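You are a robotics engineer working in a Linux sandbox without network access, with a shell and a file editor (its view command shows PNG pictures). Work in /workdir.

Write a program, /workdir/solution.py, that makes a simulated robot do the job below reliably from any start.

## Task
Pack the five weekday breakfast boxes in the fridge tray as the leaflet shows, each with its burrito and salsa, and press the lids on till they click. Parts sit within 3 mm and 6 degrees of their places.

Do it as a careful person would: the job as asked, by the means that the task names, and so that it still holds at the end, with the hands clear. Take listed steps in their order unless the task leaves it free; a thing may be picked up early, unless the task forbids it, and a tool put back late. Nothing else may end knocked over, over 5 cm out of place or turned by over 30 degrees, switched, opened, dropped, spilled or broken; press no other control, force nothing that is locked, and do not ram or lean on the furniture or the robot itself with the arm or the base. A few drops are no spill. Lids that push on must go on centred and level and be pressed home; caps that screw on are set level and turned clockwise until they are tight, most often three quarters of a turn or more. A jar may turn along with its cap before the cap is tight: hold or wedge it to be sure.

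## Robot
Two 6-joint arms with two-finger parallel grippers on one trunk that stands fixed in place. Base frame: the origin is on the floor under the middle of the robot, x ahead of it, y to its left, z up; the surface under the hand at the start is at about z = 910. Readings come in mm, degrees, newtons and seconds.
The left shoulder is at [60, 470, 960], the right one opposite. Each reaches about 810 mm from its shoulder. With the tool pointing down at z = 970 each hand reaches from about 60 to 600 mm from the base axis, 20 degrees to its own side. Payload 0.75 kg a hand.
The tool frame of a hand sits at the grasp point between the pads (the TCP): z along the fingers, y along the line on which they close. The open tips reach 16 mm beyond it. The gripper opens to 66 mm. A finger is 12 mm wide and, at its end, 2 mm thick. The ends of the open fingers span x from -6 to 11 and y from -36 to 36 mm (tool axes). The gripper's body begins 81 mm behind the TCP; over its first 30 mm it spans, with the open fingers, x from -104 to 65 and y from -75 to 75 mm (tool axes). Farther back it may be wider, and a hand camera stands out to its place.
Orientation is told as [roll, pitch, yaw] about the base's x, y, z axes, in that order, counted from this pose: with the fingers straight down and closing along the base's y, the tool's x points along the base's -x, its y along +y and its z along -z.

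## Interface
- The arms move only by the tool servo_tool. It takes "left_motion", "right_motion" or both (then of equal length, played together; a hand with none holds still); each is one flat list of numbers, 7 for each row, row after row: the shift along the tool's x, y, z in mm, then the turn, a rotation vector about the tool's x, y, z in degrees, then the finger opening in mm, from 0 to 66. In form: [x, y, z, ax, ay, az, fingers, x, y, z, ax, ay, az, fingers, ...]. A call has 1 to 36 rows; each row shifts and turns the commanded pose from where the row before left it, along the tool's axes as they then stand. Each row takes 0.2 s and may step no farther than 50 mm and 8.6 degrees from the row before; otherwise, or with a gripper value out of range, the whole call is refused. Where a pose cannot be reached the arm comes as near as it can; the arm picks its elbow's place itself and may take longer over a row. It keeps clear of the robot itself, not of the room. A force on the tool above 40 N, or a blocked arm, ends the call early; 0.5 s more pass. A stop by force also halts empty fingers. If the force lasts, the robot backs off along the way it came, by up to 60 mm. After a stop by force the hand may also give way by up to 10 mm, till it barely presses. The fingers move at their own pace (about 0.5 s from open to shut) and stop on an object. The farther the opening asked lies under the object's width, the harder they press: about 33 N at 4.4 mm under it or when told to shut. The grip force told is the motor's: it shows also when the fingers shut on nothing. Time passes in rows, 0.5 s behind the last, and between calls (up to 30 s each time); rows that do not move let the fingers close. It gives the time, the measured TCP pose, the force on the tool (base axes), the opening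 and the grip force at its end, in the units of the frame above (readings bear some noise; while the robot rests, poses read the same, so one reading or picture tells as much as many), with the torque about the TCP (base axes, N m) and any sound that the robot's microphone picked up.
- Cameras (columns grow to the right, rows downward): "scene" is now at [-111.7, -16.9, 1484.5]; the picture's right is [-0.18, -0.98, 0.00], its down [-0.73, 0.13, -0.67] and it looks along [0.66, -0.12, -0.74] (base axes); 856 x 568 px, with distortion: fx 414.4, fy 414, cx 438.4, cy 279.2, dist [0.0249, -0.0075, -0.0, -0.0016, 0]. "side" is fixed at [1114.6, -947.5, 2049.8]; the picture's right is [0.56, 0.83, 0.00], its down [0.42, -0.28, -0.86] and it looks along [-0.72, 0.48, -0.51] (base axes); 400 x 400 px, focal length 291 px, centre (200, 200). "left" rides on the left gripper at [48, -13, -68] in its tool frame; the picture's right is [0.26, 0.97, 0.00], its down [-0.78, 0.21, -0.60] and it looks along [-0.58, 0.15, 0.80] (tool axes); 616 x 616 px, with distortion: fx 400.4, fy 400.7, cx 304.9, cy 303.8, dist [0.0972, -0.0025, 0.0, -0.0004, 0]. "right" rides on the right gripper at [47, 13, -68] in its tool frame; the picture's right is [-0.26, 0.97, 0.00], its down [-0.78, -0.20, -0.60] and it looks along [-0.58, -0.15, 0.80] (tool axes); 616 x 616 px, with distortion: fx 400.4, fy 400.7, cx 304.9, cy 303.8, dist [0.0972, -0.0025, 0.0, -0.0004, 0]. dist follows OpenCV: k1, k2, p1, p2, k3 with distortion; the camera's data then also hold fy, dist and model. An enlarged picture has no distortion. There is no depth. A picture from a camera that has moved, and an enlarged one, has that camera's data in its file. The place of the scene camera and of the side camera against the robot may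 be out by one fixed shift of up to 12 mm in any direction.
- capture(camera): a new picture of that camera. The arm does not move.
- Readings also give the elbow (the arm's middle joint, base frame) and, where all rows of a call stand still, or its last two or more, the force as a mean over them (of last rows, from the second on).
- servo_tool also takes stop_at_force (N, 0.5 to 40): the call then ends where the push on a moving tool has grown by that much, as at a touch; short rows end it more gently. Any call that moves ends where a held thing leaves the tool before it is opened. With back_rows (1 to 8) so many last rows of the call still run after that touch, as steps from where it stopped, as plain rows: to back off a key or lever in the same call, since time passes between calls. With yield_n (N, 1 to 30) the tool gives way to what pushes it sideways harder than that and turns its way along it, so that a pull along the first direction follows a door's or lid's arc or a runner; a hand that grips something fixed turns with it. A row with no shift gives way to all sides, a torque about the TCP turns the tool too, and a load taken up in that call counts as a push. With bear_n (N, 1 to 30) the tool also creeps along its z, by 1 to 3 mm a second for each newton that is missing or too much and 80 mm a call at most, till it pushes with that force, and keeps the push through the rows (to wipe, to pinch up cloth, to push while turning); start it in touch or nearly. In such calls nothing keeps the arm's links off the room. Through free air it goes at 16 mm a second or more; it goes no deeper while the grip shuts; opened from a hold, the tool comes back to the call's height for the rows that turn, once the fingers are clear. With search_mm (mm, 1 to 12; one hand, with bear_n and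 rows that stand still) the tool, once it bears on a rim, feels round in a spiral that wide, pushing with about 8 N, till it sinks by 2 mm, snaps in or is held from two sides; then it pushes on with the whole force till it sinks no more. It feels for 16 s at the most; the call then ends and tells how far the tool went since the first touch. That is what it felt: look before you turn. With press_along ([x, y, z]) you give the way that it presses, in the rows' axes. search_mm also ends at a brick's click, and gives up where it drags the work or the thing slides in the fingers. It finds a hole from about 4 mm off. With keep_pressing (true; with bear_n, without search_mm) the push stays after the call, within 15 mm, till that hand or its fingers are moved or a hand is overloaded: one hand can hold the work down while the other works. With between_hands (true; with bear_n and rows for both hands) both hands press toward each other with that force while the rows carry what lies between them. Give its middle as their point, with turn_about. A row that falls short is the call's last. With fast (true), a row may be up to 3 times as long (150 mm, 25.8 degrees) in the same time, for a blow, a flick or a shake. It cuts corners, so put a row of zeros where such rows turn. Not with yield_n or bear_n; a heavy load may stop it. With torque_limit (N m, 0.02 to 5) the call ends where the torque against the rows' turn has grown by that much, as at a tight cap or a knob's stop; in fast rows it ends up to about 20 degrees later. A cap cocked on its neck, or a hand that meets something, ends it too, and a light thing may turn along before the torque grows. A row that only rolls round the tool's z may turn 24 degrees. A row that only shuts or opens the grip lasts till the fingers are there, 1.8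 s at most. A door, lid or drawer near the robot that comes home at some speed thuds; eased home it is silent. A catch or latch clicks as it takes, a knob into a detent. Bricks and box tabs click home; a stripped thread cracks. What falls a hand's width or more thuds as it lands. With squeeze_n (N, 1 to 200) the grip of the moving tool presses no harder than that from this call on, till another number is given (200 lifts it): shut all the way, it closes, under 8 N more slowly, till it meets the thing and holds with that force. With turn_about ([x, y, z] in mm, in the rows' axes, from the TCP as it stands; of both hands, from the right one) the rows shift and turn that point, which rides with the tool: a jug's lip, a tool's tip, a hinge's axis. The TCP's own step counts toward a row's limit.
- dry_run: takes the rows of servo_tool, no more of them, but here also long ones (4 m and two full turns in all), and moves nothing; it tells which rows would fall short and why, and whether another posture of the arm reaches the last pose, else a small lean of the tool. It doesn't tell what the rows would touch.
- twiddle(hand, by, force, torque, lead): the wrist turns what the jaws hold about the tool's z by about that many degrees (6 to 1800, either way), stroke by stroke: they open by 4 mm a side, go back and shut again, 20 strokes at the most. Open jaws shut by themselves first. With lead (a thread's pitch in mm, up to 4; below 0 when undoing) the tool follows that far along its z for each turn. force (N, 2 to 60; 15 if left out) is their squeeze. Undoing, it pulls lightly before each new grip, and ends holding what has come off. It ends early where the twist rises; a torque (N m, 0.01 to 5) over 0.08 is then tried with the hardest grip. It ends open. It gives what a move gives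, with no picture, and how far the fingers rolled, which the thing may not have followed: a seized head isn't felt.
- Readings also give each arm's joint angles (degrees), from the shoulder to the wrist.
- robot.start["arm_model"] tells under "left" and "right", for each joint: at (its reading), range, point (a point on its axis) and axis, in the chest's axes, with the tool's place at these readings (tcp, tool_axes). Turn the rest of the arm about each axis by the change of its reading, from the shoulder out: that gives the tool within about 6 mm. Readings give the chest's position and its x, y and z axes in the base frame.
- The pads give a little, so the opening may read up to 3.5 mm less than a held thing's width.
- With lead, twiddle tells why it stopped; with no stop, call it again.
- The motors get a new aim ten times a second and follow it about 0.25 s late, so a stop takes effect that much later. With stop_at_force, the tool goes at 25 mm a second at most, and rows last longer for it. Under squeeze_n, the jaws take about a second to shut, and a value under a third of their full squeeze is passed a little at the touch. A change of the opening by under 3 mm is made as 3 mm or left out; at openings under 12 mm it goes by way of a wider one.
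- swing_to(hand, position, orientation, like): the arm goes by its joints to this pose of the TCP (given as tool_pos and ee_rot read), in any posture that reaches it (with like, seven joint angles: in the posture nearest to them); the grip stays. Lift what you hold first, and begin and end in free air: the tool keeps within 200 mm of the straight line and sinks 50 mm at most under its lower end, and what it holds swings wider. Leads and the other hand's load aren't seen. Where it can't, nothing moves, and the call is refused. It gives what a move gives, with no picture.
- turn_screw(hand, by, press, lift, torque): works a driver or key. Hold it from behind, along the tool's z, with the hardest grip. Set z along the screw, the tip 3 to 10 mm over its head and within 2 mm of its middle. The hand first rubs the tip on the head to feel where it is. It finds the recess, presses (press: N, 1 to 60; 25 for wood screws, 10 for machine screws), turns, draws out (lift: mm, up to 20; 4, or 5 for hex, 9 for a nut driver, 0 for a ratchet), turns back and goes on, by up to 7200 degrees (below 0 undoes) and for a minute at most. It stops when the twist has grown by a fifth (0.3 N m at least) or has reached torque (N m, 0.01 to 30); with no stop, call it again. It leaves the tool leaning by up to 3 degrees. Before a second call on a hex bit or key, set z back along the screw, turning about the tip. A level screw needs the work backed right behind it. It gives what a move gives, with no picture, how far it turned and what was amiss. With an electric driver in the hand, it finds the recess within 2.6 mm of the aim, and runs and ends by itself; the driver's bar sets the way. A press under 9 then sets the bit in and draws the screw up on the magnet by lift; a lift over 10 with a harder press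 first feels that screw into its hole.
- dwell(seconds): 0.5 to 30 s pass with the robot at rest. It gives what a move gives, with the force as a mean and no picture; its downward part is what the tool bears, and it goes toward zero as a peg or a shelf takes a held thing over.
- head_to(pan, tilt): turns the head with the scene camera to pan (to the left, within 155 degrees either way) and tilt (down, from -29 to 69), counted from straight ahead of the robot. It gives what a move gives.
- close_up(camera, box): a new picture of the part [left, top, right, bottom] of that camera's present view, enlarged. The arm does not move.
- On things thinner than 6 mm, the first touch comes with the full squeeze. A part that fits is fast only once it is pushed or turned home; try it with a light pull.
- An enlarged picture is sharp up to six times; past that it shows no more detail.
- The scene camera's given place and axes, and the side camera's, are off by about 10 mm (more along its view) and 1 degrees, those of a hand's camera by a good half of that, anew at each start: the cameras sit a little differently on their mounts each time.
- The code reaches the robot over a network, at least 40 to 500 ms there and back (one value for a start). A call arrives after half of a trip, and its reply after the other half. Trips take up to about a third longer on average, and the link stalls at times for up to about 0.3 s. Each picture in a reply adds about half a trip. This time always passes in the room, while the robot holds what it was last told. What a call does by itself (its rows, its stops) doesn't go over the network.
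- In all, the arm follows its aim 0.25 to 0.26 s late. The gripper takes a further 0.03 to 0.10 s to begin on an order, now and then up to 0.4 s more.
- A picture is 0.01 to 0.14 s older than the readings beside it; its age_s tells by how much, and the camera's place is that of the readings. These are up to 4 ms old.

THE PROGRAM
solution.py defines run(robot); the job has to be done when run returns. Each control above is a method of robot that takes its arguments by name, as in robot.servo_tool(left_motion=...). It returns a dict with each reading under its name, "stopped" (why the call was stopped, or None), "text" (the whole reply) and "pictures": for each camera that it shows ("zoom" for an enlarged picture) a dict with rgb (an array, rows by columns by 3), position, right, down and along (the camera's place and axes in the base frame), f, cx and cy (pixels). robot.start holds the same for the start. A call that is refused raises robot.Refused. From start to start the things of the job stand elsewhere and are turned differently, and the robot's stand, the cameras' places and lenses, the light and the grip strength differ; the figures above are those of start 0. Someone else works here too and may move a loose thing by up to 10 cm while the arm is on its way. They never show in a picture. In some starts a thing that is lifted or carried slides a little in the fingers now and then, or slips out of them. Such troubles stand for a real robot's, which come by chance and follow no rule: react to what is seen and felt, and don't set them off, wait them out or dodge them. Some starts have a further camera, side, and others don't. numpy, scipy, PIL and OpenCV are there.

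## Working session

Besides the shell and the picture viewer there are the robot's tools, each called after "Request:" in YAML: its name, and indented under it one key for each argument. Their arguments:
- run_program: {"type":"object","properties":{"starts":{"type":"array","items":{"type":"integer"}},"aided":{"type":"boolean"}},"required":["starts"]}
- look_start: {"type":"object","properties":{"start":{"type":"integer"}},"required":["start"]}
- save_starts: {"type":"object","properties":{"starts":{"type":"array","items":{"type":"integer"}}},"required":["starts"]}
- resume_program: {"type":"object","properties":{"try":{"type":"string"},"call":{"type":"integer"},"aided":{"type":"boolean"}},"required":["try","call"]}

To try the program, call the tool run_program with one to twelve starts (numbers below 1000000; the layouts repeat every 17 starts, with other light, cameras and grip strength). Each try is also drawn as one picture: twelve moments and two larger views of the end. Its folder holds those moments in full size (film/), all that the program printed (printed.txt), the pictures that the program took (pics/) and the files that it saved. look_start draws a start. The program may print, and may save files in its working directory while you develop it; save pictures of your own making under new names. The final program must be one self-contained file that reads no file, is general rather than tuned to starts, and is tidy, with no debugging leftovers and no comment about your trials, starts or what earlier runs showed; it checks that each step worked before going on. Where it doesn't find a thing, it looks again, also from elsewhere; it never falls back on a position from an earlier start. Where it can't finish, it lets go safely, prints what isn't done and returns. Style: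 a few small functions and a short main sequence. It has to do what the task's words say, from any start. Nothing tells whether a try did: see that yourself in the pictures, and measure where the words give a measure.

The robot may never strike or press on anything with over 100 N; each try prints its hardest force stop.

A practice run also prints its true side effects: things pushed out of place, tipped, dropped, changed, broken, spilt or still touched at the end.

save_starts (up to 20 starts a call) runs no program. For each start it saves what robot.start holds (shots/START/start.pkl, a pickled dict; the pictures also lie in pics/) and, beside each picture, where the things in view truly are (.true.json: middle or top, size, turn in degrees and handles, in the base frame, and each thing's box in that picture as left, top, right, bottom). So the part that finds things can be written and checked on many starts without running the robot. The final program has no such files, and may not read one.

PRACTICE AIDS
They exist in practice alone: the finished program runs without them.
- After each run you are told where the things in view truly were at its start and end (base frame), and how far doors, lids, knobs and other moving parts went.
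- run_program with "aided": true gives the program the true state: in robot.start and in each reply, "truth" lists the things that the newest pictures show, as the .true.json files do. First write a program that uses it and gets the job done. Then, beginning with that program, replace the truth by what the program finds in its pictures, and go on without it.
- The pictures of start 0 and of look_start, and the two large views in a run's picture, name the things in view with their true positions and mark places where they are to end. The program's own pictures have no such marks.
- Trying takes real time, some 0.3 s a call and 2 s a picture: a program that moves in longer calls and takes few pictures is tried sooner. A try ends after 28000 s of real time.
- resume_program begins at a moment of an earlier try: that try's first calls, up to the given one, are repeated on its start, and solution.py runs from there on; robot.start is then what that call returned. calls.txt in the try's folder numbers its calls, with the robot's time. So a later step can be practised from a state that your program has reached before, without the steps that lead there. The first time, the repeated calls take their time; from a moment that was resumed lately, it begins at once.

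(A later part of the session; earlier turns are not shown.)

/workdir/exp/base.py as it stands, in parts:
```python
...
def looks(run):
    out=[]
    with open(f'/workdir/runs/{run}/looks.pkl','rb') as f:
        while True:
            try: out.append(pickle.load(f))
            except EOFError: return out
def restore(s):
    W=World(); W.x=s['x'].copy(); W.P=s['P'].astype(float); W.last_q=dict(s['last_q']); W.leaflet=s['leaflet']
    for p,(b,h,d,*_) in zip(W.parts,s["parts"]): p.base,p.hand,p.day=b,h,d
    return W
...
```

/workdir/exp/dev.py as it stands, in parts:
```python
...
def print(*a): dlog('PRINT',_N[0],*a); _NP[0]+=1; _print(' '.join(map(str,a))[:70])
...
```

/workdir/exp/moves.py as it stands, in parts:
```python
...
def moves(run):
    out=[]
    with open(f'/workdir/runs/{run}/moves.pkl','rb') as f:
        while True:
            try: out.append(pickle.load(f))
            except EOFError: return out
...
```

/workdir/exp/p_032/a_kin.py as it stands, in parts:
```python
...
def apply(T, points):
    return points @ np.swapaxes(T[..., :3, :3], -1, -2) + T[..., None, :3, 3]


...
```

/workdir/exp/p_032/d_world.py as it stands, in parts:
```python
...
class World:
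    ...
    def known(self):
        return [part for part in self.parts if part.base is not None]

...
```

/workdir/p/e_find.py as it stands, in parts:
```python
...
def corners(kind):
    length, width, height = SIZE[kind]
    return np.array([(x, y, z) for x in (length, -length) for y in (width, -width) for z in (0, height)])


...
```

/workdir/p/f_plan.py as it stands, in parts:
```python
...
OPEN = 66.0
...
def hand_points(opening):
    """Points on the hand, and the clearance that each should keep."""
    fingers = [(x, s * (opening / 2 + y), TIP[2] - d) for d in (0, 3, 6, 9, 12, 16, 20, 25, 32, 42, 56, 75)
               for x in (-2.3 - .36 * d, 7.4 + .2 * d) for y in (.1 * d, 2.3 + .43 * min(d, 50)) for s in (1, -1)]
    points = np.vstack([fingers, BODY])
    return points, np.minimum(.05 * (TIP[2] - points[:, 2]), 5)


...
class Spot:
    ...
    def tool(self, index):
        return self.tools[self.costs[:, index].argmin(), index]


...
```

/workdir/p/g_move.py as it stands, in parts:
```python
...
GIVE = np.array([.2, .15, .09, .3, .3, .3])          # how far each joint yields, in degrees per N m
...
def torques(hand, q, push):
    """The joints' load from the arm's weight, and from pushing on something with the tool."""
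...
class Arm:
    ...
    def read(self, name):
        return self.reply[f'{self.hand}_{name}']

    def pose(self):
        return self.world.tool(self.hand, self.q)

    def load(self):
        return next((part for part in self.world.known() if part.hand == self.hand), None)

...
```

```bash
cd /workdir; sed -n 495,660p runs/033_start61/log.txt | cut -c1-190
```

```text
PLACE 526 clear lid [ 549.1 -245.9  943.4] 0
  look 529 r t=1394 
   settle 532 0.6 n 3 d=461
   stroke 533 12 -0.9 n 1 [-0.7  0.2  0.  -0.7  0.6 -0. ] F [-0.4, 1.0, -0.8]
   settle 534 0.4 n 1 d=461
   ~ 535 cup[499, -246, 940][1, 0, 0] box[556, -245, 932][1, 0, 0] bur[582, -246, 941][1, 0, 0]
   ~ 536 cup[500, -245, 940][1, 1, 0] box[557, -245, 932][1, 0, 0] bur[583, -245, 941][1, 1, 0]
   stroke 536 -0.5 6.9 n 2 [ 2.7  0.9  0.7  2.7  1.  -0.7] F [-2.1, 0.2, 7.0]
   ~ 537 box[557, -244, 932][0, 1, 0]
   stroke 537 12 -5.6 n 1 [ 2.2  1.   0.6  2.2  1.6 -0.6] F [0.8, 0.7, 1.7]
   ~ 539 box[557, -245, 932][0, -1, 0]
   ~ 540 cup[499, -245, 940][-1, 0, 0] box[556, -245, 932][-1, 0, 0] bur[582, -245, 941][-1, 0, 0]
   settle 540 0.8 n 3 d=461
   stroke 542 -0.5 6.5 n 2 [ 0.6  1.3 -0.6  0.7  0.2  0.6] F [-2.0, -0.3, 7.2]
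   stroke 543 12 -5.8 n 1 [ 0.3  0.9 -0.5  0.4 -0.1  0.5] F [5.9, 3.4, 6.6]
   ~ 544 cup[498, -246, 940][-1, -1, 0] box[555, -245, 932][-1, 0, 0] bur[581, -246, 941][-1, -1, 0]
   settle 544 0.8 n 1 d=461
   ~ 545 cup[499, -246, 940][1, 0, 0]
   ~ 546 cup[499, -245, 940][0, 1, 0] box[556, -245, 932][1, 0, 0] bur[582, -246, 941][1, 0, 0]
   stroke 546 -0.5 6.1 n 2 [ 1.   0.3 -0.2  1.   0.8  0.2] F [-3.2, -0.7, 13.4]
   stroke 547 12 -6.3 n 1 [-0.2  0.4 -0.6 -0.2  0.4  0.6] F [1.2, 0.4, 3.9]
   settle 547 0.6 n 0 d=461
   ~ 548 tra[547, -74, 918][1, 0, 0]
   ~ 549 bur[582, -245, 941][0, 1, 0]
   stroke 549 -0.5 5.6 n 2 [ 1.6  1.  -0.3  1.6  1.   0.3] F [-2.2, -0.5, 16.0]
   ~ 550 bur[582, -246, 941][0, -1, 0]
   stroke 550 12 -5.9 n 1 [ 0.3 -0.2 -0.7  0.3  0.5  0.7] F [3.3, 1.8, 6.1]
TROUBLE in place the clear lid does not go down
PRINT 550 Trying again: the clear lid does not go down
RECOVER 550 
   ~ 552 cup[498, -246, 940][-1, -1, 0] box[554, -245, 932][-2, 0, 0] bur[580, -246, 941][-2, 0, 0]
   settle 554 0.4 n 1 d=504
   stroke 556 1 5.0 n 2 [ 1.9  0.2  1.8  0.1  0.2 -1.8] F [-3.8, 0.2, 9.9]
   fingers 557 62.6 -> 62.6 0.1 1.9s
INSPECT 559 [ 534.2 -440.2]
  look 561 r t=1471 gtra:1.00/81 bbox:1.00/21 clid:0.97/36 clid:0.93/73 +clear lid(532,-400,909,93)
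ADVANCE 561
REVIEW 562 4
  look 565 r t=1489 gtra:0.99/125 bbox:0.99/80 clid:1.00/24
   ACCEPT blue box 4 [-0.2  0.1  1.1 -0.1] [-0.2  0.1  1.1 -0.1]
   ACCEPT red burrito 4 [-0.1 -0.3  0.6 -0.7] [ 0.1 -0.4 -0.6 -0.6]
   ACCEPT red cup 4 [-0.4 -0.1  1.9 -0.1] [-0.2 -0.3  0.8 -0. ]
PICK 565 clear lid (532,-400,909,93) R-30/35
  look 568 r t=1506 clid:0.96/71
   settle 568 0.8 n 0 d=505
   settle 570 0.2 n 1 d=505
   stroke 571 0 1.1 n 1 [ 0.1 -0.1  0.   0.1 -0.1  0.2] F [-2.2, -0.1, -0.7]
   fingers 572 0 -> 54.6 13.6 2.2s
  look 574 r t=1519 
   load 574 0.93/46 held [ 0. -0.  0. -0. -0. -0.] op 54.6
PLACE 574 clear lid [ 548.6 -246.1  943.4] 0
  look 577 r t=1536 
   settle 578 0.7 n 1 d=438
   stroke 579 12 -0.6 n 1 [-0.8  0.1 -0.1 -0.8  0.3  0.1] F [0.9, 0.0, -1.0]
   settle 583 0.7 n 4 d=438
   ~ 584 cup[499, -246, 940][1, 0, 0] box[555, -246, 932][1, -1, 0] bur[581, -247, 941][1, -1, 0]
   stroke 584 -0.5 -0.3 n 1 [ 0.4 -0.2  0.5  0.4 -0.2 -0.5] F [0.3, -0.8, -0.2]
   ~ 585 bur[581, -246, 941][0, 1, 0]
   fingers 585 62.2 -> 62.0 0.0 1.4s
   result [ 0.4 -0.2  0.  -0.3 -0.1  0. ]
SHUT 587 4 clicks 0
PRESS 587 (549,-246,943,-0)
   settle 589 1.2 n 0 d=516
   stroke 590 12 0.0 n 1 [-0.3  0.2  0.  -0.1  0.2 -0.1] F [1.9, 0.7, -0.2]
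   settle 590 0.5 n 0 d=516
   touch Rp0/20 None [ 548.9 -246.3  973.1]
   stroke 591 1 1.3 n 1 [-1.2 -0.2  0.  -1.1 -0.2 -0.1] F [1.3, 0.8, -0.4]
   bear 592 20 tip [ 547.3 -246.5  973.9] by [-0.4 -0.  -1.5] [-2.7, -1.6, -1.9]
   ! 593 servo_tool None ['heard: snap']
   stroke 593 12 1.8 n 1 [-0.5  0.8  0.  -0.2  0.8  0. ] F [2.9, 1.4, -0.2]
ADVANCE 594
REVIEW 595 3
  look 597 r t=1579 gtra:1.00/103 ybox:1.00/32 gbox:0.97/76
   ACCEPT green box 3 [ 0.5 -0.8  0.3 -0.1] [ 0.5 -0.8  0.3 -0.1]
   ACCEPT green burrito 3 [ 1.6 -1.1  0.1 -0.6] [ 1.1 -0.3 -0.3 -0.5]
   ACCEPT green cup 3 [ 0.2 -0.   0.5 -0.2] [-0.3  0.7  0.3 -0.1]
PICK 597 clear lid (631,-418,910,93) R45/35
  look 600 r t=1596 clid:1.00/77
   settle 601 0.6 n 1 d=591
   settle 602 0.9 n 0 d=591
   stroke 603 0 -0.4 n 1 [ 0.5 -0.8 -0.   0.5 -0.8 -0.1] F [-9.3, 0.6, -1.3]
   fingers 604 0 -> 54.8 13.2 1.8s
  look 606 r t=1608 
   load 606 0.81/54 held [ 1.1 -0.3 -3.4  0.9 -3.3  0.4] op 54.8
PLACE 606 clear lid [ 549.8 -160.9  942.5] 0
  look 609 r t=1625 
   settle 611 0.4 n 2 d=553
   stroke 612 12 -0.1 n 1 [ 0.4  0.6  0.5  0.4  0.6 -0.5] F [-1.2, -1.2, -0.2]
   settle 612 0.8 n 0 d=553
   ~ 613 cup[499, -159, 940][0, 1, 0]
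   stroke 613 -0.5 1.0 n 1 [ 0.7  0.7  0.5  0.7 -0.1 -0.5] F [1.7, 0.8, 0.3]
   fingers 614 62.2 -> 62.2 0.1 1.6s
   result [ 0.7  0.3 -0.  -0.3  0.   0.3]
SHUT 616 3 clicks 0
PRESS 616 (550,-161,942,-0)
   settle 618 1.1 n 0 d=553
   stroke 619 12 1.6 n 1 [-1.2  0.3  0.  -1.1  0.3  0.1] F [-5.2, -4.1, -2.5]
   settle 619 1.3 n 0 d=553
   touch Rp0/20 None [ 550.5 -160.6  972.1]
   stroke 620 1 0.8 n 1 [-1.4  0.3  0.  -1.3  0.3  0. ] F [-3.0, -1.9, -1.8]
   ~ 621 cup[498, -159, 940][-1, 0, 0]
   bear 621 20 tip [ 549.4 -160.7  973.7] by [ 0.3 -0.3 -0.2] [6.3, 3.8, 2.0]
   ! 622 servo_tool None ['heard: snap']
   stroke 622 12 -0.1 n 1 [-0.7  0.7  0.  -0.6  0.7  0. ] F [-1.9, -0.5, -2.0]
ADVANCE 623
REVIEW 624 2
  look 626 r t=1662 gtra:1.00/109 ybox:1.00/88
   ACCEPT yellow box 2 [0.7 0.8 0.5 0.1] [0.7 0.8 0.5 0.1]
   ACCEPT red burrito 2 [ 0.6  1.6  0.1 -0.5] [-0.1  0.8 -0.5 -0.7]
   ACCEPT green cup 2 [-0.   0.3  0.3 -0.1] [-0.7 -0.3 -0.1 -0.2]
PICK 626 clear lid (432,-506,910,94) R-30/35
  look 629 r t=1678 clid:1.00/69 clid:0.64/22
   settle 629 1.1 n 0 d=447
   settle 631 0.4 n 1 d=447
   stroke 633 0 -1.1 n 2 [ 0.5 -0.3 -0.   0.5 -0.5 -0.1] F [2.5, -1.3, -1.1]
   fingers 634 0 -> 54.8 13.8 1.9s
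  look 636 r t=1694 
   load 636 1.00/46 held [ 0. -0.  0.  0. -0.  0.] op 54.8
PLACE 636 clear lid [550.4 -73.5 942.7] 0
   ~ 638 cup[497, -248, 940][-2, -2, 0] box[553, -244, 932][-2, 2, 0] bur[579, -243, 941][-2, 3, 0]
  look 639 r t=1711 
   settle 641 0.9 n 2 d=547
   ~ 642 box[556, -73, 932][1, 0, 0] cup[499, -73, 940][1, 0, 0]
   stroke 642 12 3.3 n 1 [ 0.1 -0.2 -0.2  0.1 -1.3  0.2] F [1.2, 0.1, 0.7]
   settle 643 0.9 n 1 d=547
   ~ 644 box[557, -72, 932][1, 1, 0] bur[582, -72, 941][1, 0, 0] cup[500, -73, 940][1, 0, 0]
   ~ 645 cup[499, -159, 940][1, 0, 0] cup[500, -72, 940][0, 1, 0]
   stroke 645 -0.5 11.2 n 2 [ 2.1  1.1  0.5  2.1  1.5 -0.5] F [-3.5, -2.9, 8.8]
   stroke 646 12 -1.3 n 1 [ 1.8  0.9  0.3  1.8  1.9 -0.3] F [3.2, 4.3, 3.9]
   ~ 647 cup[500, -73, 941][0, -1, 1]
   ~ 649 box[557, -73, 932][0, -1, 0] cup[499, -74, 942][-1, -1, 1]
   ~ 650 cup[500, -73, 941][1, 1, -1]
   settle 650 0.5 n 4 d=547
   ~ 652 cup[501, -73, 940][1, 0, -1]
   stroke 652 -0.5 11.0 n 2 [ 2.8  1.4  0.9  2.8  0.9 -0.9] F [-1.1, -0.1, 8.3]
   ~ 653 cup[500, -73, 941][-1, 0, 1]
   stroke 653 12 -2.1 n 1 [ 1.2  0.6  0.5  1.2  0.3 -0.5] F [-2.2, -2.9, 5.4]
   ~ 655 bur[582, -73, 941][0, -1, 0] cup[499, -73, 942][-1, 0, 1]
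   ~ 656 bur[582, -72, 941][0, 1, 0] cup[500, -73, 942][1, 0, 0]
   settle 656 1.0 n 3 d=547
   ~ 658 cup[499, 13, 940][1, 0, 0] box[557, -72, 932][0, 1, 0]
   stroke 658 -0.5 8.8 n 2 [ 0.2  0.9  0.4  0.2  1.6 -0.4] F [-4.4, -3.6, 11.8]
   stroke 659 12 -4.2 n 1 [-0.5  0.9 -0.2 -0.5  1.2  0.2] F [0.0, 0.8, 7.2]
   ~ 666 box[557, -73, 932][0, -1, 0]
   settle 666 1.3 n 7 d=547
   ~ 667 box[557, -72, 932][0, 1, 0]
   stroke 668 -0.5 7.2 n 2 [-0.4  1.8  0.3 -0.4  2.3 -0.3] F [-5.6, -3.1, 14.7]
   stroke 669 12 -4.8 n 1 [-1.   0.8 -0.1 -1.   1.4  0.1] F [-2.1, -2.5, 7.0]
TROUBLE in place the clear lid does not go down
PRINT 669 Trying again: the clear lid does not go down
RECOVER 669 
   ~ 671 box[556, -73, 932][-1, -1, 0] bur[581, -73, 941][-1, -1, 0]
   settle 672 1.4 n 0 d=447
   stroke 673 1 1.6 n 1 [ 1.9  0.5  1.6 -2.1  0.3 -1.6] F [-5.1, 1.8, 4.9]
   fingers 674 63.0 -> 63.0 0.0 1.5s
INSPECT 676 [ 434.1 -548.2]
  look 678 r t=1802 clid:1.00/73 +clear lid(432,-504,910,93)
ADVANCE 678
REVIEW 679 2
  look 682 r t=1819 gtra:1.00/97 ybox:0.99/90
   ACCEPT yellow box 2 [ 1.4  0.9  0.5 -0.6] [ 1.4  0.9  0.5 -0.6]
   ACCEPT red burrito 2 [ 0.9  1.4 -0.  -0.9] [-0.5  0.8 -0.7 -0.3]
   REJECT green cup 2 [ 2.9  1.4  0.3 -0.1] [ 1.5 -0.1  0.  -0.4]
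ADVANCE 682
PICK 683 green cup (496,-72,919,10) R0/35
  look 685 r t=1825 gtra:1.00/99 obox:1.00/22 ybox:1.00/63 gcup:1.00/48
```

```bash
cd /workdir; cat exp/mv.py; cat exp/inhand.py; cat exp/pics.py; python3 exp/mv.py 033_start61 636 639 2 2>&1 | head -60
```

```text
import sys,pickle,numpy as np
np.set_printoptions(precision=1,suppress=True,linewidth=200)
def stream(f):
    with open(f,'rb') as h:
        while True:
            try: yield pickle.load(h)
            except EOFError: return
a,b=int(sys.argv[2]),int(sys.argv[3]); every=int(sys.argv[4]) if len(sys.argv)>4 else 0
for m in stream(f'/workdir/runs/{sys.argv[1]}/moves.pkl'):
    if a<=m['n']<=b:
        c=[x for x in m['c'] if x is not None]
        print(m['n'],m['hand'][0],len(m['c']),'cmd',c[-1] if c else None,'q-cmd',m['q']-c[-1] if c else m['q'],'F',m['F'])
        if every:
            for x in c[::every]: print('       ',x)
# refits the held part in given looks with a wide leeway and draws prior (red) and fit
exec(open('/workdir/exp/base.py').read())
ims=[]
for a in sys.argv[1:]:
    run,n=a.split(':')
    for d in looks(run):
        if d['n']==int(n):
            W=restore(d['world']); v=mkview(d); im=cv2.imdecode(d['pic']['rgb'],1); W.arrive(v); v.hide_fingers(W.relative(v,None))
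            p=[p for p in W.known() if p.hand==v.hand][0]; T=W.relative(v,p)
            dots(im,v.project(apply(T,part_edges(p.kind,p.hue,inv(T)[:3,3])[:,:3])),(255,0,0),1.5)
            W.loosen(p,slipping(W,p,[5,.3,5,1,8,1])); f=W.fit(v,p); drawfit(im,v,f,2)
            print(a,p,'%.2f/%d'%(f.match,f.seen),untwist(inv(T)@f.T)); cv2.putText(im,a[-6:],(5,25),0,.8,(255,255,0),2); ims.append(im)
save('a',tile(ims,min(3,len(ims))))
exec(open('/workdir/exp/base.py').read())
run=sys.argv[1]; ns=list(map(int,sys.argv[2:])); ims=[]
for d in looks(run):
    if d['n'] in ns:
        im=cv2.imdecode(d['pic']['rgb'],1); cv2.putText(im,str(d['n']),(5,25),0,.8,(255,255,0),2); ims.append(small(im,480))
        print(d['n'],[(t['name'][-3:],t['centre'],t['tilt']) for t in d['truth'] if t['tilt'] not in (0,90)])
save('a',tile(ims,3))
638 r 59 cmd [  50.4   29.4   61.8  -31.1   59.4 -117.6] q-cmd [-0.   1.5  0.6  0.   0.2 -0.2] F [-2.1, -3.2, -2.8]
        [-25.7   9.3  94.3  27.7  84.   55.1]
        [-25.7   7.8  89.2  27.7  89.7  58.4]
        [-25.5   7.2  85.7  28.3  93.3  60.4]
        [-25.2   7.2  86.6  27.7  93.7  59.3]
        [-24.3   7.1  86.8  27.2  94.9  57.3]
        [-22.7   6.9  87.2  26.4  96.8  54. ]
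        [-20.6   6.6  87.7  25.   99.4  49.3]
        [-17.9   6.3  88.3  22.9 102.4  43.3]
        [-14.7   6.   88.9  19.8 105.7  36. ]
        [-11.1   5.7  89.5  15.6 109.   27.2]
        [ -7.1   5.5  89.9  10.1 111.7  17. ]
        [ -2.8   6.8  90.2   3.4 113.6   5.5]
        [  1.8   7.   89.3  -4.1 114.2  -7. ]
        [  6.6   7.6  88.8 -11.9 112.7 -19.8]
        [ 11.4   8.5  87.7 -19.4 110.  -32.5]
        [ 16.3   9.9  86.1 -25.8 105.9 -44.5]
        [ 21.1  11.6  83.9 -31.  100.8 -55.5]
        [ 25.8  13.6  81.2 -34.8  95.  -65.7]
        [ 30.2  15.8  78.1 -37.1  89.1 -75. ]
        [ 34.3  18.2  74.6 -38.2  83.4 -83.6]
        [ 38.1  20.7  71.1 -37.6  78.2 -91.6]
        [ 41.5  23.   67.5 -36.7  73.8 -99. ]
        [  44.4   25.2   64.1  -35.2   70.2 -105.6]
        [  46.8   27.    61.2  -33.4   67.5 -111.3]
        [  48.6   28.5   58.7  -31.7   65.7 -115.8]
        [  49.9   29.6   57.   -30.4   64.5 -118.9]
        [  50.5   30.1   56.1  -29.7   64.  -120.5]
        [  50.6   28.4   59.7  -30.7   61.5 -118.8]
        [  50.6   30.3   62.3  -31.4   59.2 -117.4]
        [  50.4   29.4   61.8  -31.1   59.4 -117.6]
```

```bash
cd /workdir; python3 exp/inhand.py 033_start61:526 033_start61:529 033_start61:636 033_start61:639 033_start61:574 033_start61:577
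```

```text
033_start61:526 clear lid 0.94/48 [-0.01 -1.01 -6.69 -0.15  0.21 -0.11]
033_start61:529 clear lid 0.69/52 [-2.74 -0.7  -5.37  3.52 -7.25 -3.16]
033_start61:636 clear lid 1.00/46 [-0.42  0.29  0.25  0.17  0.02  0.13]
033_start61:639 clear lid 0.83/47 [ 0.19  1.36 -5.81  0.76  6.77  1.51]
033_start61:574 clear lid 0.93/46 [ 3.62  0.01  0.25 -0.06  0.13  0.06]
033_start61:577 clear lid 0.81/48 [-0.55 -0.45 -1.71 -0.72  0.97  0.35]
```

View /workdir/v/a.png

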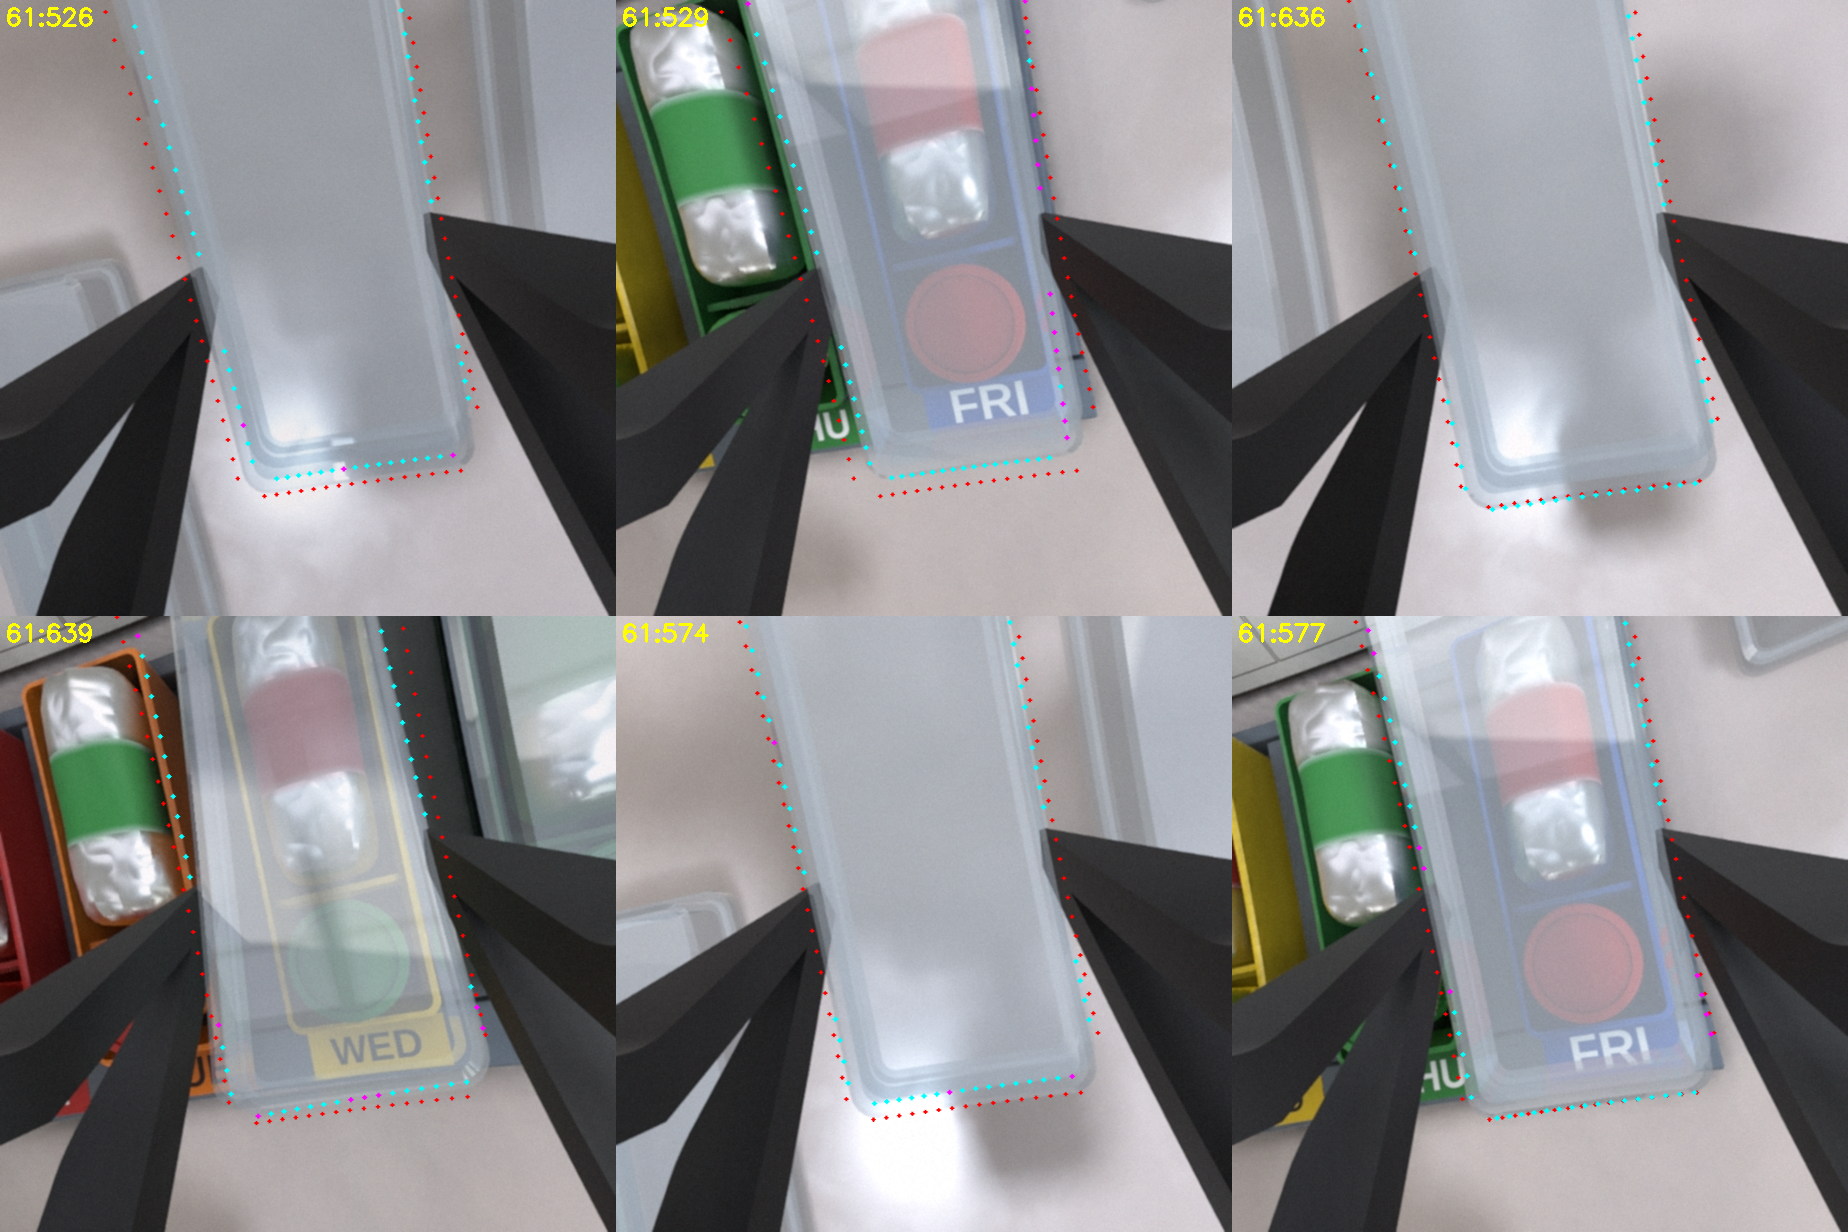

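```bash
cd /workdir; cat > /tmp/t.py <<'E'
exec(open('/workdir/exp/base.py').read())
for d in looks('033_start61'):
    if 590<d['n']<690:
        for src in (d['truth'],d['reply'].get('truth')):
            print(d['n'],len(src),[(t['name'][-8:],t['centre'],t['yaw'],t['tilt']) for t in src if abs(t['centre'][1]+246)<15 and t['centre'][0]>480])
E
python3 /tmp/t.py; sed -n 1,30p exp/base.py
```

```text
597 16 [('alsa cup', [499.0, -246.0, 940.0], -135.0, 0), ('fast box', [555.0, -246.0, 932.0], -90.0, 0), (' burrito', [581.0, -246.0, 941.0], -91.0, 90)]
597 16 [('alsa cup', [499.0, -246.0, 940.0], -135.0, 0), ('fast box', [555.0, -246.0, 932.0], -90.0, 0), (' burrito', [581.0, -246.0, 941.0], -91.0, 90)]
600 16 [('alsa cup', [499.0, -246.0, 940.0], -135.0, 0), ('fast box', [555.0, -246.0, 932.0], -90.0, 0), (' burrito', [581.0, -246.0, 941.0], -91.0, 90)]
600 16 [('alsa cup', [499.0, -246.0, 940.0], -135.0, 0), ('fast box', [555.0, -246.0, 932.0], -90.0, 0), (' burrito', [581.0, -246.0, 941.0], -91.0, 90)]
606 16 [('alsa cup', [499.0, -246.0, 940.0], -135.0, 0), ('fast box', [555.0, -246.0, 932.0], -90.0, 0), (' burrito', [581.0, -246.0, 941.0], -91.0, 90)]
606 16 [('alsa cup', [499.0, -246.0, 940.0], -135.0, 0), ('fast box', [555.0, -246.0, 932.0], -90.0, 0), (' burrito', [581.0, -246.0, 941.0], -91.0, 90)]
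609 16 [('alsa cup', [499.0, -246.0, 940.0], -135.0, 0), ('fast box', [555.0, -246.0, 932.0], -90.0, 0), (' burrito', [581.0, -246.0, 941.0], -91.0, 90)]
609 16 [('alsa cup', [499.0, -246.0, 940.0], -135.0, 0), ('fast box', [555.0, -246.0, 932.0], -90.0, 0), (' burrito', [581.0, -246.0, 941.0], -91.0, 90)]
626 16 [('alsa cup', [499.0, -246.0, 940.0], -135.0, 0), ('fast box', [555.0, -246.0, 932.0], -90.0, 0), (' burrito', [581.0, -246.0, 941.0], -91.0, 90)]
626 16 [('alsa cup', [499.0, -246.0, 940.0], -135.0, 0), ('fast box', [555.0, -246.0, 932.0], -90.0, 0), (' burrito', [581.0, -246.0, 941.0], -91.0, 90)]
629 16 [('alsa cup', [499.0, -246.0, 940.0], -135.0, 0), ('fast box', [555.0, -246.0, 932.0], -90.0, 0), (' burrito', [581.0, -246.0, 941.0], -91.0, 90)]
629 16 [('alsa cup', [499.0, -246.0, 940.0], -135.0, 0), ('fast box', [555.0, -246.0, 932.0], -90.0, 0), (' burrito', [581.0, -246.0, 941.0], -91.0, 90)]
636 16 [('alsa cup', [499.0, -246.0, 940.0], -135.0, 0), ('fast box', [555.0, -246.0, 932.0], -90.0, 0), (' burrito', [581.0, -246.0, 941.0], -91.0, 90)]
636 16 [('alsa cup', [499.0, -246.0, 940.0], -135.0, 0), ('fast box', [555.0, -246.0, 932.0], -90.0, 0), (' burrito', [581.0, -246.0, 941.0], -91.0, 90)]
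639 16 [('alsa cup', [497.0, -248.0, 940.0], -139.0, 0), ('fast box', [553.0, -244.0, 932.0], -90.0, 0), (' burrito', [579.0, -243.0, 941.0], -91.0, 90)]
639 16 [('alsa cup', [497.0, -248.0, 940.0], -139.0, 0), ('fast box', [553.0, -244.0, 932.0], -90.0, 0), (' burrito', [579.0, -243.0, 941.0], -91.0, 90)]
678 16 [('alsa cup', [497.0, -248.0, 940.0], -139.0, 0), ('fast box', [553.0, -244.0, 932.0], -90.0, 0), (' burrito', [579.0, -243.0, 941.0], -91.0, 90)]
678 16 [('alsa cup', [497.0, -248.0, 940.0], -139.0, 0), ('fast box', [553.0, -244.0, 932.0], -90.0, 0), (' burrito', [579.0, -243.0, 941.0], -91.0, 90)]
682 16 [('alsa cup', [497.0, -248.0, 940.0], -139.0, 0), ('fast box', [553.0, -244.0, 932.0], -90.0, 0), (' burrito', [579.0, -243.0, 941.0], -91.0, 90)]
682 16 [('alsa cup', [497.0, -248.0, 940.0], -139.0, 0), ('fast box', [553.0, -244.0, 932.0], -90.0, 0), (' burrito', [579.0, -243.0, 941.0], -91.0, 90)]
685 16 [('alsa cup', [497.0, -248.0, 940.0], -139.0, 0), ('fast box', [553.0, -244.0, 932.0], -90.0, 0), (' burrito', [579.0, -243.0, 941.0], -91.0, 90)]
685 16 [('alsa cup', [497.0, -248.0, 940.0], -139.0, 0), ('fast box', [553.0, -244.0, 932.0], -90.0, 0), (' burrito', [579.0, -243.0, 941.0], -91.0, 90)]
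import glob,pickle,time,sys,json
for f in sorted(glob.glob('/workdir/p/[a-y]_*.py')): exec(compile(open(f).read(),f,'exec'))
np.set_printoptions(precision=2,suppress=True,linewidth=200)
def save(name,im): cv2.imwrite('/workdir/v/'+name+'.png',np.ascontiguousarray(im[:,:,::-1]))
def tile(ims,n):
    h=max(i.shape[0] for i in ims); w=max(i.shape[1] for i in ims)
    ims=[cv2.copyMakeBorder(i,0,h-i.shape[0],0,w-i.shape[1],0) for i in ims]
    while len(ims)%n: ims.append(ims[0]*0)
    return np.vstack([np.hstack(ims[i:i+n]) for i in range(0,len(ims),n)])
def small(im,s): return cv2.resize(im,(s,s),interpolation=cv2.INTER_AREA)
def dots(im,uv,col,r=1.3):
    for u in uv:
        if abs(u).max()<2000: cv2.circle(im,(int(round(u[0]*8)),int(round(u[1]*8))),int(r*8),col,-1,cv2.LINE_AA,3)
def drawfit(im,view,fit,r=1.3):
    if not hasattr(fit,'good'): return
    uv=view.project(apply(fit.T,fit.edges[:,:3])); dots(im,uv[fit.good],(0,255,255),r); dots(im,uv[~fit.good],(255,0,255),r)
def views007(st):
    L=pickle.load(open(f'/workdir/runs/007_start{st}/log.pkl','rb'))
    return [View({'pictures':{d['hand']:d['pic']}},d['r'],d['hand']) for d in L],L

def looks(run):
    out=[]
    with open(f'/workdir/runs/{run}/looks.pkl','rb') as f:
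        while True:
            try: out.append(pickle.load(f))
            except EOFError: return out
def restore(s):
    W=World(); W.x=s['x'].copy(); W.P=s['P'].astype(float); W.last_q=dict(s['last_q']); W.leaflet=s['leaflet']
    for p,(b,h,d,*_) in zip(W.parts,s["parts"]): p.base,p.hand,p.day=b,h,d
    return W
```

```bash
cd /workdir; cat > exp/path.py <<'E'
# the load's and fingers' lowest point along a commanded path: path.py RUN look_n move_n
exec(open('/workdir/exp/base.py').read())
def stream(f):
    with open(f,'rb') as h:
        while True:
            try: yield pickle.load(h)
            except EOFError: return
run,ln,mn=sys.argv[1],int(sys.argv[2]),int(sys.argv[3])
d=[d for d in looks(run) if d['n']==ln][0]; W=restore(d['world']); h=d['hand']; p=[p for p in W.known() if p.hand==h]
for m in stream(f'/workdir/runs/{run}/moves.pkl'):
    if m['n']==mn:
        for i,c in enumerate([m['q0']]+list(m['c'])+[m['q']]):
            if c is None: continue
            q=c+GIVE*torques(h,c,(0,0,0))*(0<i<=len(m['c'])); T=W.tool(h,q); pts=apply(T,hand_points(OPEN)[0]); lo=pts[pts[:,2].argmin()]
            L=apply(T@W.pose(p[0]),corners(p[0].kind)) if p else pts
            print(i,q.round(1),'hand',lo.round(),'load',L[L[:,2].argmin()].round(),L.mean(0).round())
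E
python3 exp/path.py 033_start61 636 638 | awk 'NR<8||NR%2==0'
```

```text
0 [-25.7  11.4  95.8  27.9  82.8  54.4] hand [ 402. -544.  966.] load [ 398. -424.  946.] [ 434. -507.  970.]
1 [-25.7  10.3  94.6  27.6  84.   55.1] hand [ 402. -545.  978.] load [ 398. -425.  957.] [ 434. -508.  982.]
2 [-25.7   9.5  92.5  27.6  86.5  56.6] hand [ 402. -545.  995.] load [ 398. -425.  973.] [ 434. -508.  998.]
3 [-25.7   8.8  89.6  27.6  89.7  58.4] hand [ 402. -544. 1015.] load [ 398. -425.  993.] [ 434. -508. 1018.]
4 [-25.5   8.3  87.1  28.1  92.3  59.8] hand [ 402. -542. 1032.] load [ 398. -423. 1011.] [ 435. -505. 1036.]
5 [-25.5   8.2  86.   28.1  93.3  60.4] hand [ 402. -542. 1038.] load [ 398. -423. 1018.] [ 434. -505. 1042.]
6 [-25.5   8.2  86.1  27.6  93.4  59.8] hand [ 401. -543. 1037.] load [ 396. -424. 1016.] [ 433. -506. 1041.]
7 [-25.2   8.2  87.   27.5  93.7  59.3] hand [ 397. -540. 1034.] load [ 390. -421. 1013.] [ 429. -503. 1037.]
9 [-24.3   8.   87.2  27.1  94.9  57.3] hand [ 393. -536. 1034.] load [ 379. -417. 1013.] [ 422. -496. 1037.]
11 [-22.7   7.8  87.5  26.3  96.8  54. ] hand [ 386. -528. 1033.] load [ 360. -412. 1013.] [ 411. -487. 1037.]
13 [-20.6   7.6  88.   24.9  99.3  49.3] hand [ 376. -520. 1033.] load [ 336. -407. 1014.] [ 396. -475. 1037.]
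15 [-17.9   7.2  88.6  22.8 102.4  43.3] hand [ 364. -512. 1033.] load [ 306. -408. 1014.] [ 377. -465. 1036.]
17 [-14.7   6.9  89.2  19.7 105.7  36. ] hand [ 352. -506. 1033.] load [ 275. -415. 1015.] [ 355. -457. 1036.]
19 [-11.1   6.6  89.8  15.5 108.9  27.2] hand [ 341. -503. 1033.] load [ 245. -431. 1015.] [ 333. -455. 1036.]
21 [ -7.1   6.4  90.3  10.1 111.6  17. ] hand [ 334. -504. 1033.] load [ 224. -457. 1016.] [ 315. -459. 1036.]
23 [ -2.8   7.6  90.5   3.4 113.5   5.5] hand [ 335. -507. 1027.] load [ 216. -490. 1013.] [ 305. -468. 1030.]
25 [  1.8   7.9  89.6  -4.1 114.   -7. ] hand [ 346. -509. 1029.] load [ 227. -526. 1015.] [ 307. -480. 1032.]
27 [  6.6   8.5  89.1 -11.9 112.6 -19.8] hand [ 366. -508. 1028.] load [ 257. -558. 1014.] [ 320. -492. 1031.]
29 [ 11.4   9.5  88.  -19.3 109.9 -32.5] hand [ 393. -500. 1028.] load [ 303. -580. 1015.] [ 344. -498. 1031.]
31 [ 16.3  10.8  86.4 -25.7 105.8 -44.5] hand [ 426. -482. 1028.] load [ 364. -585. 1016.] [ 378. -494. 1030.]
33 [ 21.1  12.6  84.3 -30.9 100.7 -55.5] hand [ 461. -451. 1028.] load [ 470. -400. 1015.] [ 419. -477. 1030.]
35 [ 25.8  14.6  81.6 -34.6  95.  -65.7] hand [ 424. -414. 1027.] load [ 424. -362. 1014.] [ 462. -446. 1030.]
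37 [ 30.2  16.9  78.5 -37.   89.1 -75. ] hand [ 455. -382. 1026.] load [ 441. -331. 1013.] [ 500. -402. 1029.]
39 [ 34.3  19.4  75.  -38.   83.4 -83.6] hand [ 482. -341. 1025.] load [ 456. -296. 1012.] [ 531. -350. 1029.]
41 [ 38.1  21.9  71.5 -37.5  78.3 -91.6] hand [ 502. -295. 1023.] load [ 466. -257. 1010.] [ 551. -292. 1027.]
43 [ 41.5  24.3  67.9 -36.6  73.9 -99. ] hand [ 514. -248. 1023.] load [ 472. -219. 1009.] [ 562. -236. 1027.]
45 [  44.4   26.4   64.5  -35.    70.3 -105.6] hand [ 521. -205. 1022.] load [ 473. -183. 1008.] [ 565. -185. 1026.]
47 [  46.8   28.4   61.6  -33.3   67.6 -111.3] hand [ 522. -167. 1021.] load [ 472. -152. 1007.] [ 563. -141. 1026.]
49 [  48.6   29.9   59.1  -31.6   65.8 -115.8] hand [ 520. -138. 1021.] load [ 469. -128. 1007.] [ 558. -107. 1026.]
51 [  49.9   31.    57.4  -30.3   64.7 -118.9] hand [ 518. -117. 1020.] load [ 466. -112. 1006.] [ 553.  -84. 1026.]
53 [  50.5   31.5   56.5  -29.6   64.1 -120.5] hand [ 516. -107. 1020.] load [ 464. -103. 1006.] [ 550.  -72. 1026.]
55 [  50.6   29.8   60.2  -30.6   61.6 -118.8] hand [ 514. -110. 1018.] load [ 462. -106. 1003.] [ 548.  -75. 1024.]
57 [  50.6   31.6   62.7  -31.2   59.3 -117.4] hand [ 514. -109.  987.] load [ 463. -106.  973.] [548. -74. 991.]
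59 [  50.4   30.8   62.2  -31.    59.5 -117.6] hand [ 515. -110.  998.] load [ 464. -106.  983.] [ 549.  -75. 1003.]
```

```bash
cd /workdir; cat > exp/downs.py <<'E'
# attempts at lowering, per kind
import sys,glob,re,collections
C=collections.Counter()
for pat in sys.argv[1:]:
  for run in sorted(glob.glob(f'/workdir/runs/{pat}*')):
    L=open(run+'/log.txt').read().split('\n'); cur=None
    for l in L:
        if l.startswith('PLACE'): cur=[l.split()[3],l.split()[1],float(l.split('[')[1].split(']')[0].split()[2]),[]]
        elif cur and l.startswith('   stroke') and float(l.split()[2])<9: cur[3].append(float(l.split()[3]))
        elif cur and (l.startswith('   result') or l.startswith('TROUBLE')):
            if cur[2]>911:
                C[cur[0],len(cur[3]),l.split()[0]]+=1
                if len(cur[3])>1 and cur[0]=='lid' or max(cur[3],default=0)>3.5: print(run[-11:],cur,l[:60])
            cur=None
for k in sorted(C): print(k,C[k])
E
python3 exp/downs.py 033
```

```text
033_start54 ['box', '196', 915.7, [6.1, 1.9, -0.6]]    result [ 0.7 -1.   0.4  0.2 -0.1 -0.1]
033_start54 ['box', '229', 915.4, [1.9, 3.6, 1.8]]    result [ 1.  -0.3  0.2  0.   0.1  0.1]
033_start56 ['lid', '565', 942.7, [5.7, 4.3, 4.4, 4.0]] TROUBLE in place the clear lid does not go down
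033_start61 ['lid', '526', 943.4, [6.9, 6.5, 6.1, 5.6]] TROUBLE in place the clear lid does not go down
033_start61 ['lid', '636', 942.7, [11.2, 11.0, 8.8, 7.2]] TROUBLE in place the clear lid does not go down
033_start67 ['box', '170', 915.7, [5.1, 4.5, 5.0, 4.5]] TROUBLE in place the yellow box does not go down
033_start67 ['lid', '575', 942.3, [4.5, -0.3]]    result [-0.8  0.1  0.  -0.6  0.2 -0. ]
('box', 0, 'TROUBLE') 3
('box', 1, 'result') 69
('box', 2, 'result') 8
('box', 3, 'result') 3
('box', 4, 'TROUBLE') 1
('box', 4, 'result') 1
('burrito', 1, 'result') 42
('burrito', 2, 'result') 7
('burrito', 3, 'result') 1
('cup', 0, 'TROUBLE') 1
('cup', 1, 'result') 39
('cup', 2, 'result') 11
('lid', 1, 'result') 49
('lid', 2, 'result') 1
('lid', 4, 'TROUBLE') 3
```

```bash
cd /workdir; sed -n 505,590p runs/033_start52/log.txt | cut -c1-170
```

```text
  look 527 r t=1258 clid:1.00/23
   load 527 0.86/36 held [ 0. -0.  0.  0.  0. -0.] op 54.7
PLACE 527 clear lid [551.9  27.2 942.9] 0
  look 530 r t=1274 gtra:1.00/55
   settle 531 0.3 n 1 d=585
   stroke 532 12 -1.9 n 1 [-0.2  0.5  0.2 -0.2  0.5 -0.2] F [2.8, 2.3, 0.0]
   settle 532 0.6 n 0 d=585
   ~ 533 bur[580, 26, 941][0, 1, 0]
   ~ 534 box[556, 26, 932][0, 1, 0]
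   stroke 534 -0.5 1.9 n 2 [-0.2  0.2  0.1 -0.2  0.9 -0.1] F [-4.0, -7.9, -1.5]
   ~ 535 cup[499, 28, 940][0, 1, 0]
   fingers 535 62.2 -> 61.9 0.6 1.7s
   ~ 536 box[553, 27, 932][-3, 1, 0] bur[578, 27, 941][-2, 1, 0] cup[497, 29, 940][-2, 1, 0]
   result [-0.2  0.6 -0.   0.  -0.1 -0.2]
SHUT 537 2 clicks 0
PRESS 537 (552,28,943,-0)
   settle 540 0.5 n 0 d=569
   stroke 541 12 1.3 n 1 [-0.9  0.3  0.  -0.9  0.3  0.1] F [-3.2, 3.1, -1.7]
   settle 541 1.0 n 0 d=569
   touch Lp0/35 None [551.8  27.8 973.7]
   stroke 542 1 7.9 n 1 [ 0.1 -0.1  0.   0.1 -0.   0. ] F [-0.1, -0.7, 1.1]
   bear 543 20 tip [551.8  28.7 982.9] by [0.1 0.9 0.3] [1.1, 0.0, -0.3]
   stroke 544 12 -0.3 n 1 [-0.2  1.8  0.  -0.1  1.7  0.1] F [-2.6, 2.7, -2.1]
   stroke 545 1 7.6 n 1 [1.6 0.5 0.  1.7 0.4 0. ] F [4.6, -5.8, 6.2]
   ~ 546 cup[497, 29, 941][0, 0, 1]
   bear 546 28 tip [553.3  29.5 982.2] by [ 0.1  1.  -0.1] [3.2, -3.4, 3.7]
   ~ 547 box[554, 27, 932][1, 0, 0] cup[497, 29, 940][0, 0, -1]
   stroke 547 12 -0.3 n 1 [0.3 1.4 0.  0.4 1.4 0.1] F [2.4, -2.7, 1.0]
   stroke 548 1 7.7 n 1 [ 0.7  2.1  0.   0.7  2.1 -0.1] F [2.6, -2.6, 3.0]
   ~ 549 bur[578, 26, 941][0, -1, 0]
   bear 549 32 tip [552.2  30.2 982. ] by [-0.2  0.2 -0.5] [5.2, -4.4, 3.1]
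   stroke 550 12 1.3 n 1 [-0.1  2.6  0.  -0.   2.6  0.1] F [3.8, -5.7, 0.7]
   settle 554 1.5 n 0 d=588
   settle 558 0.9 n 3 d=588
   ~ 559 bur[578, 27, 941][0, 1, 0] cup[497, 28, 940][0, -1, 0]
   stroke 560 0 0.7 n 2 [ 1.2 -0.4  0.   1.3 -0.4  0.2] F [0.0, -0.8, 0.5]
   ~ 561 box[554, 28, 932][0, 1, 0]
   fingers 561 0 -> 58.7 12.3 1.5s
   ~ 562 box[553, 28, 932][-1, 0, 0]
TROUBLE in shut a lid did not click
PRINT 562 Trying again: a lid did not click
RECOVER 562 
   settle 566 0.6 n 1 d=426
   stroke 567 1 0.9 n 1 [-0.7 -0.1 -0.4 -0.4 -0.1  0.4] F [-2.2, 0.4, 1.0]
   fingers 568 64.0 -> 63.7 0.1 1.4s
INSPECT 570 [ 445.7 -450.7]
  look 572 r t=1381 clid:1.00/78 +clear lid(447,-379,909,90)
ADVANCE 572
REVIEW 573 2
  look 576 r t=1397 gtra:1.00/90 obox:1.00/26 ybox:0.99/81
   ACCEPT yellow box 2 [-1.3  0.6  0.9 -0.5] [-1.3  0.6  0.9 -0.5]
   ACCEPT red burrito 2 [-1.4  0.7  0.3 -0.1] [-0.1  0.3 -0.6  0.3]
   ACCEPT green cup 2 [-1.1  0.9  0.7 -0.4] [ 0.1 -0.2 -0.2  0.1]
PICK 576 clear lid (447,-379,909,90) R-45/46
  look 579 r t=1412 clid:1.00/22 clid:1.00/68
   settle 580 1.0 n 1 d=418
   settle 582 0.2 n 1 d=418
   stroke 583 0 1.1 n 1 [0.  0.3 0.  0.  0.4 0.2] F [0.0, -0.6, 0.0]
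   fingers 584 0 -> 54.7 12.7 1.5s
  look 586 r t=1426 clid:1.00/23
   load 586 1.00/38 held [-0.  0.  0.  0. -0. -0.] op 54.7
PLACE 586 clear lid [550.   29.1 943.1] 0
  look 589 r t=1442 gtra:1.00/33
   settle 589 0.3 n 0 d=596
   stroke 590 12 -1.6 n 1 [-0.4  1.1 -0.2 -0.4  0.8  0.2] F [-2.0, -4.4, -1.8]
   settle 591 0.6 n 1 d=596
   stroke 592 -0.5 -1.2 n 1 [ 0.4  0.7  0.2  0.4 -0.4 -0.2] F [0.3, -0.5, -1.9]
   fingers 593 62.2 -> 62.3 0.0 1.6s
   result [ 0.3  0.1  0.   0.1 -0.1  0.4]
SHUT 595 2 clicks 0
PRESS 595 (550,29,943,0)
   settle 599 0.5 n 1 d=567
   stroke 600 12 -3.7 n 1 [ 0.5 -0.2  0.   0.4 -0.2 -0.4] F [6.3, -7.4, 1.6]
   settle 600 0.6 n 0 d=567
   touch Lp0/35 None [550.4  29.2 973.9]
   stroke 601 1 1.8 n 1 [-0.4  0.7  0.  -0.5  0.7 -0.4] F [-1.8, 0.6, -0.8]
   ! 602 servo_tool None ['heard: snap']
   bear 602 20 tip [549.4  30.1 975.2] by [-0.5  0.2 -1.4] [-2.4, 1.9, -3.2]
   stroke 603 12 1.3 n 1 [-0.4  1.1  0.  -0.5  1.2 -0.6] F [-2.2, 2.1, -2.3]
ADVANCE 604
PICK 606 clear lid (334,-358,910,81) R-30/28
  look 608 r t=1492 clid:1.00/58
   settle 608 0.7 n 0 d=412
   settle 609 0.7 n 0 d=412
   stroke 610 0 0.2 n 1 [-0.8 -0.6  0.  -0.9 -0.6  0. ] F [1.3, -0.1, 0.4]
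   fingers 611 0 -> 54.4 14.5 1.8s
```

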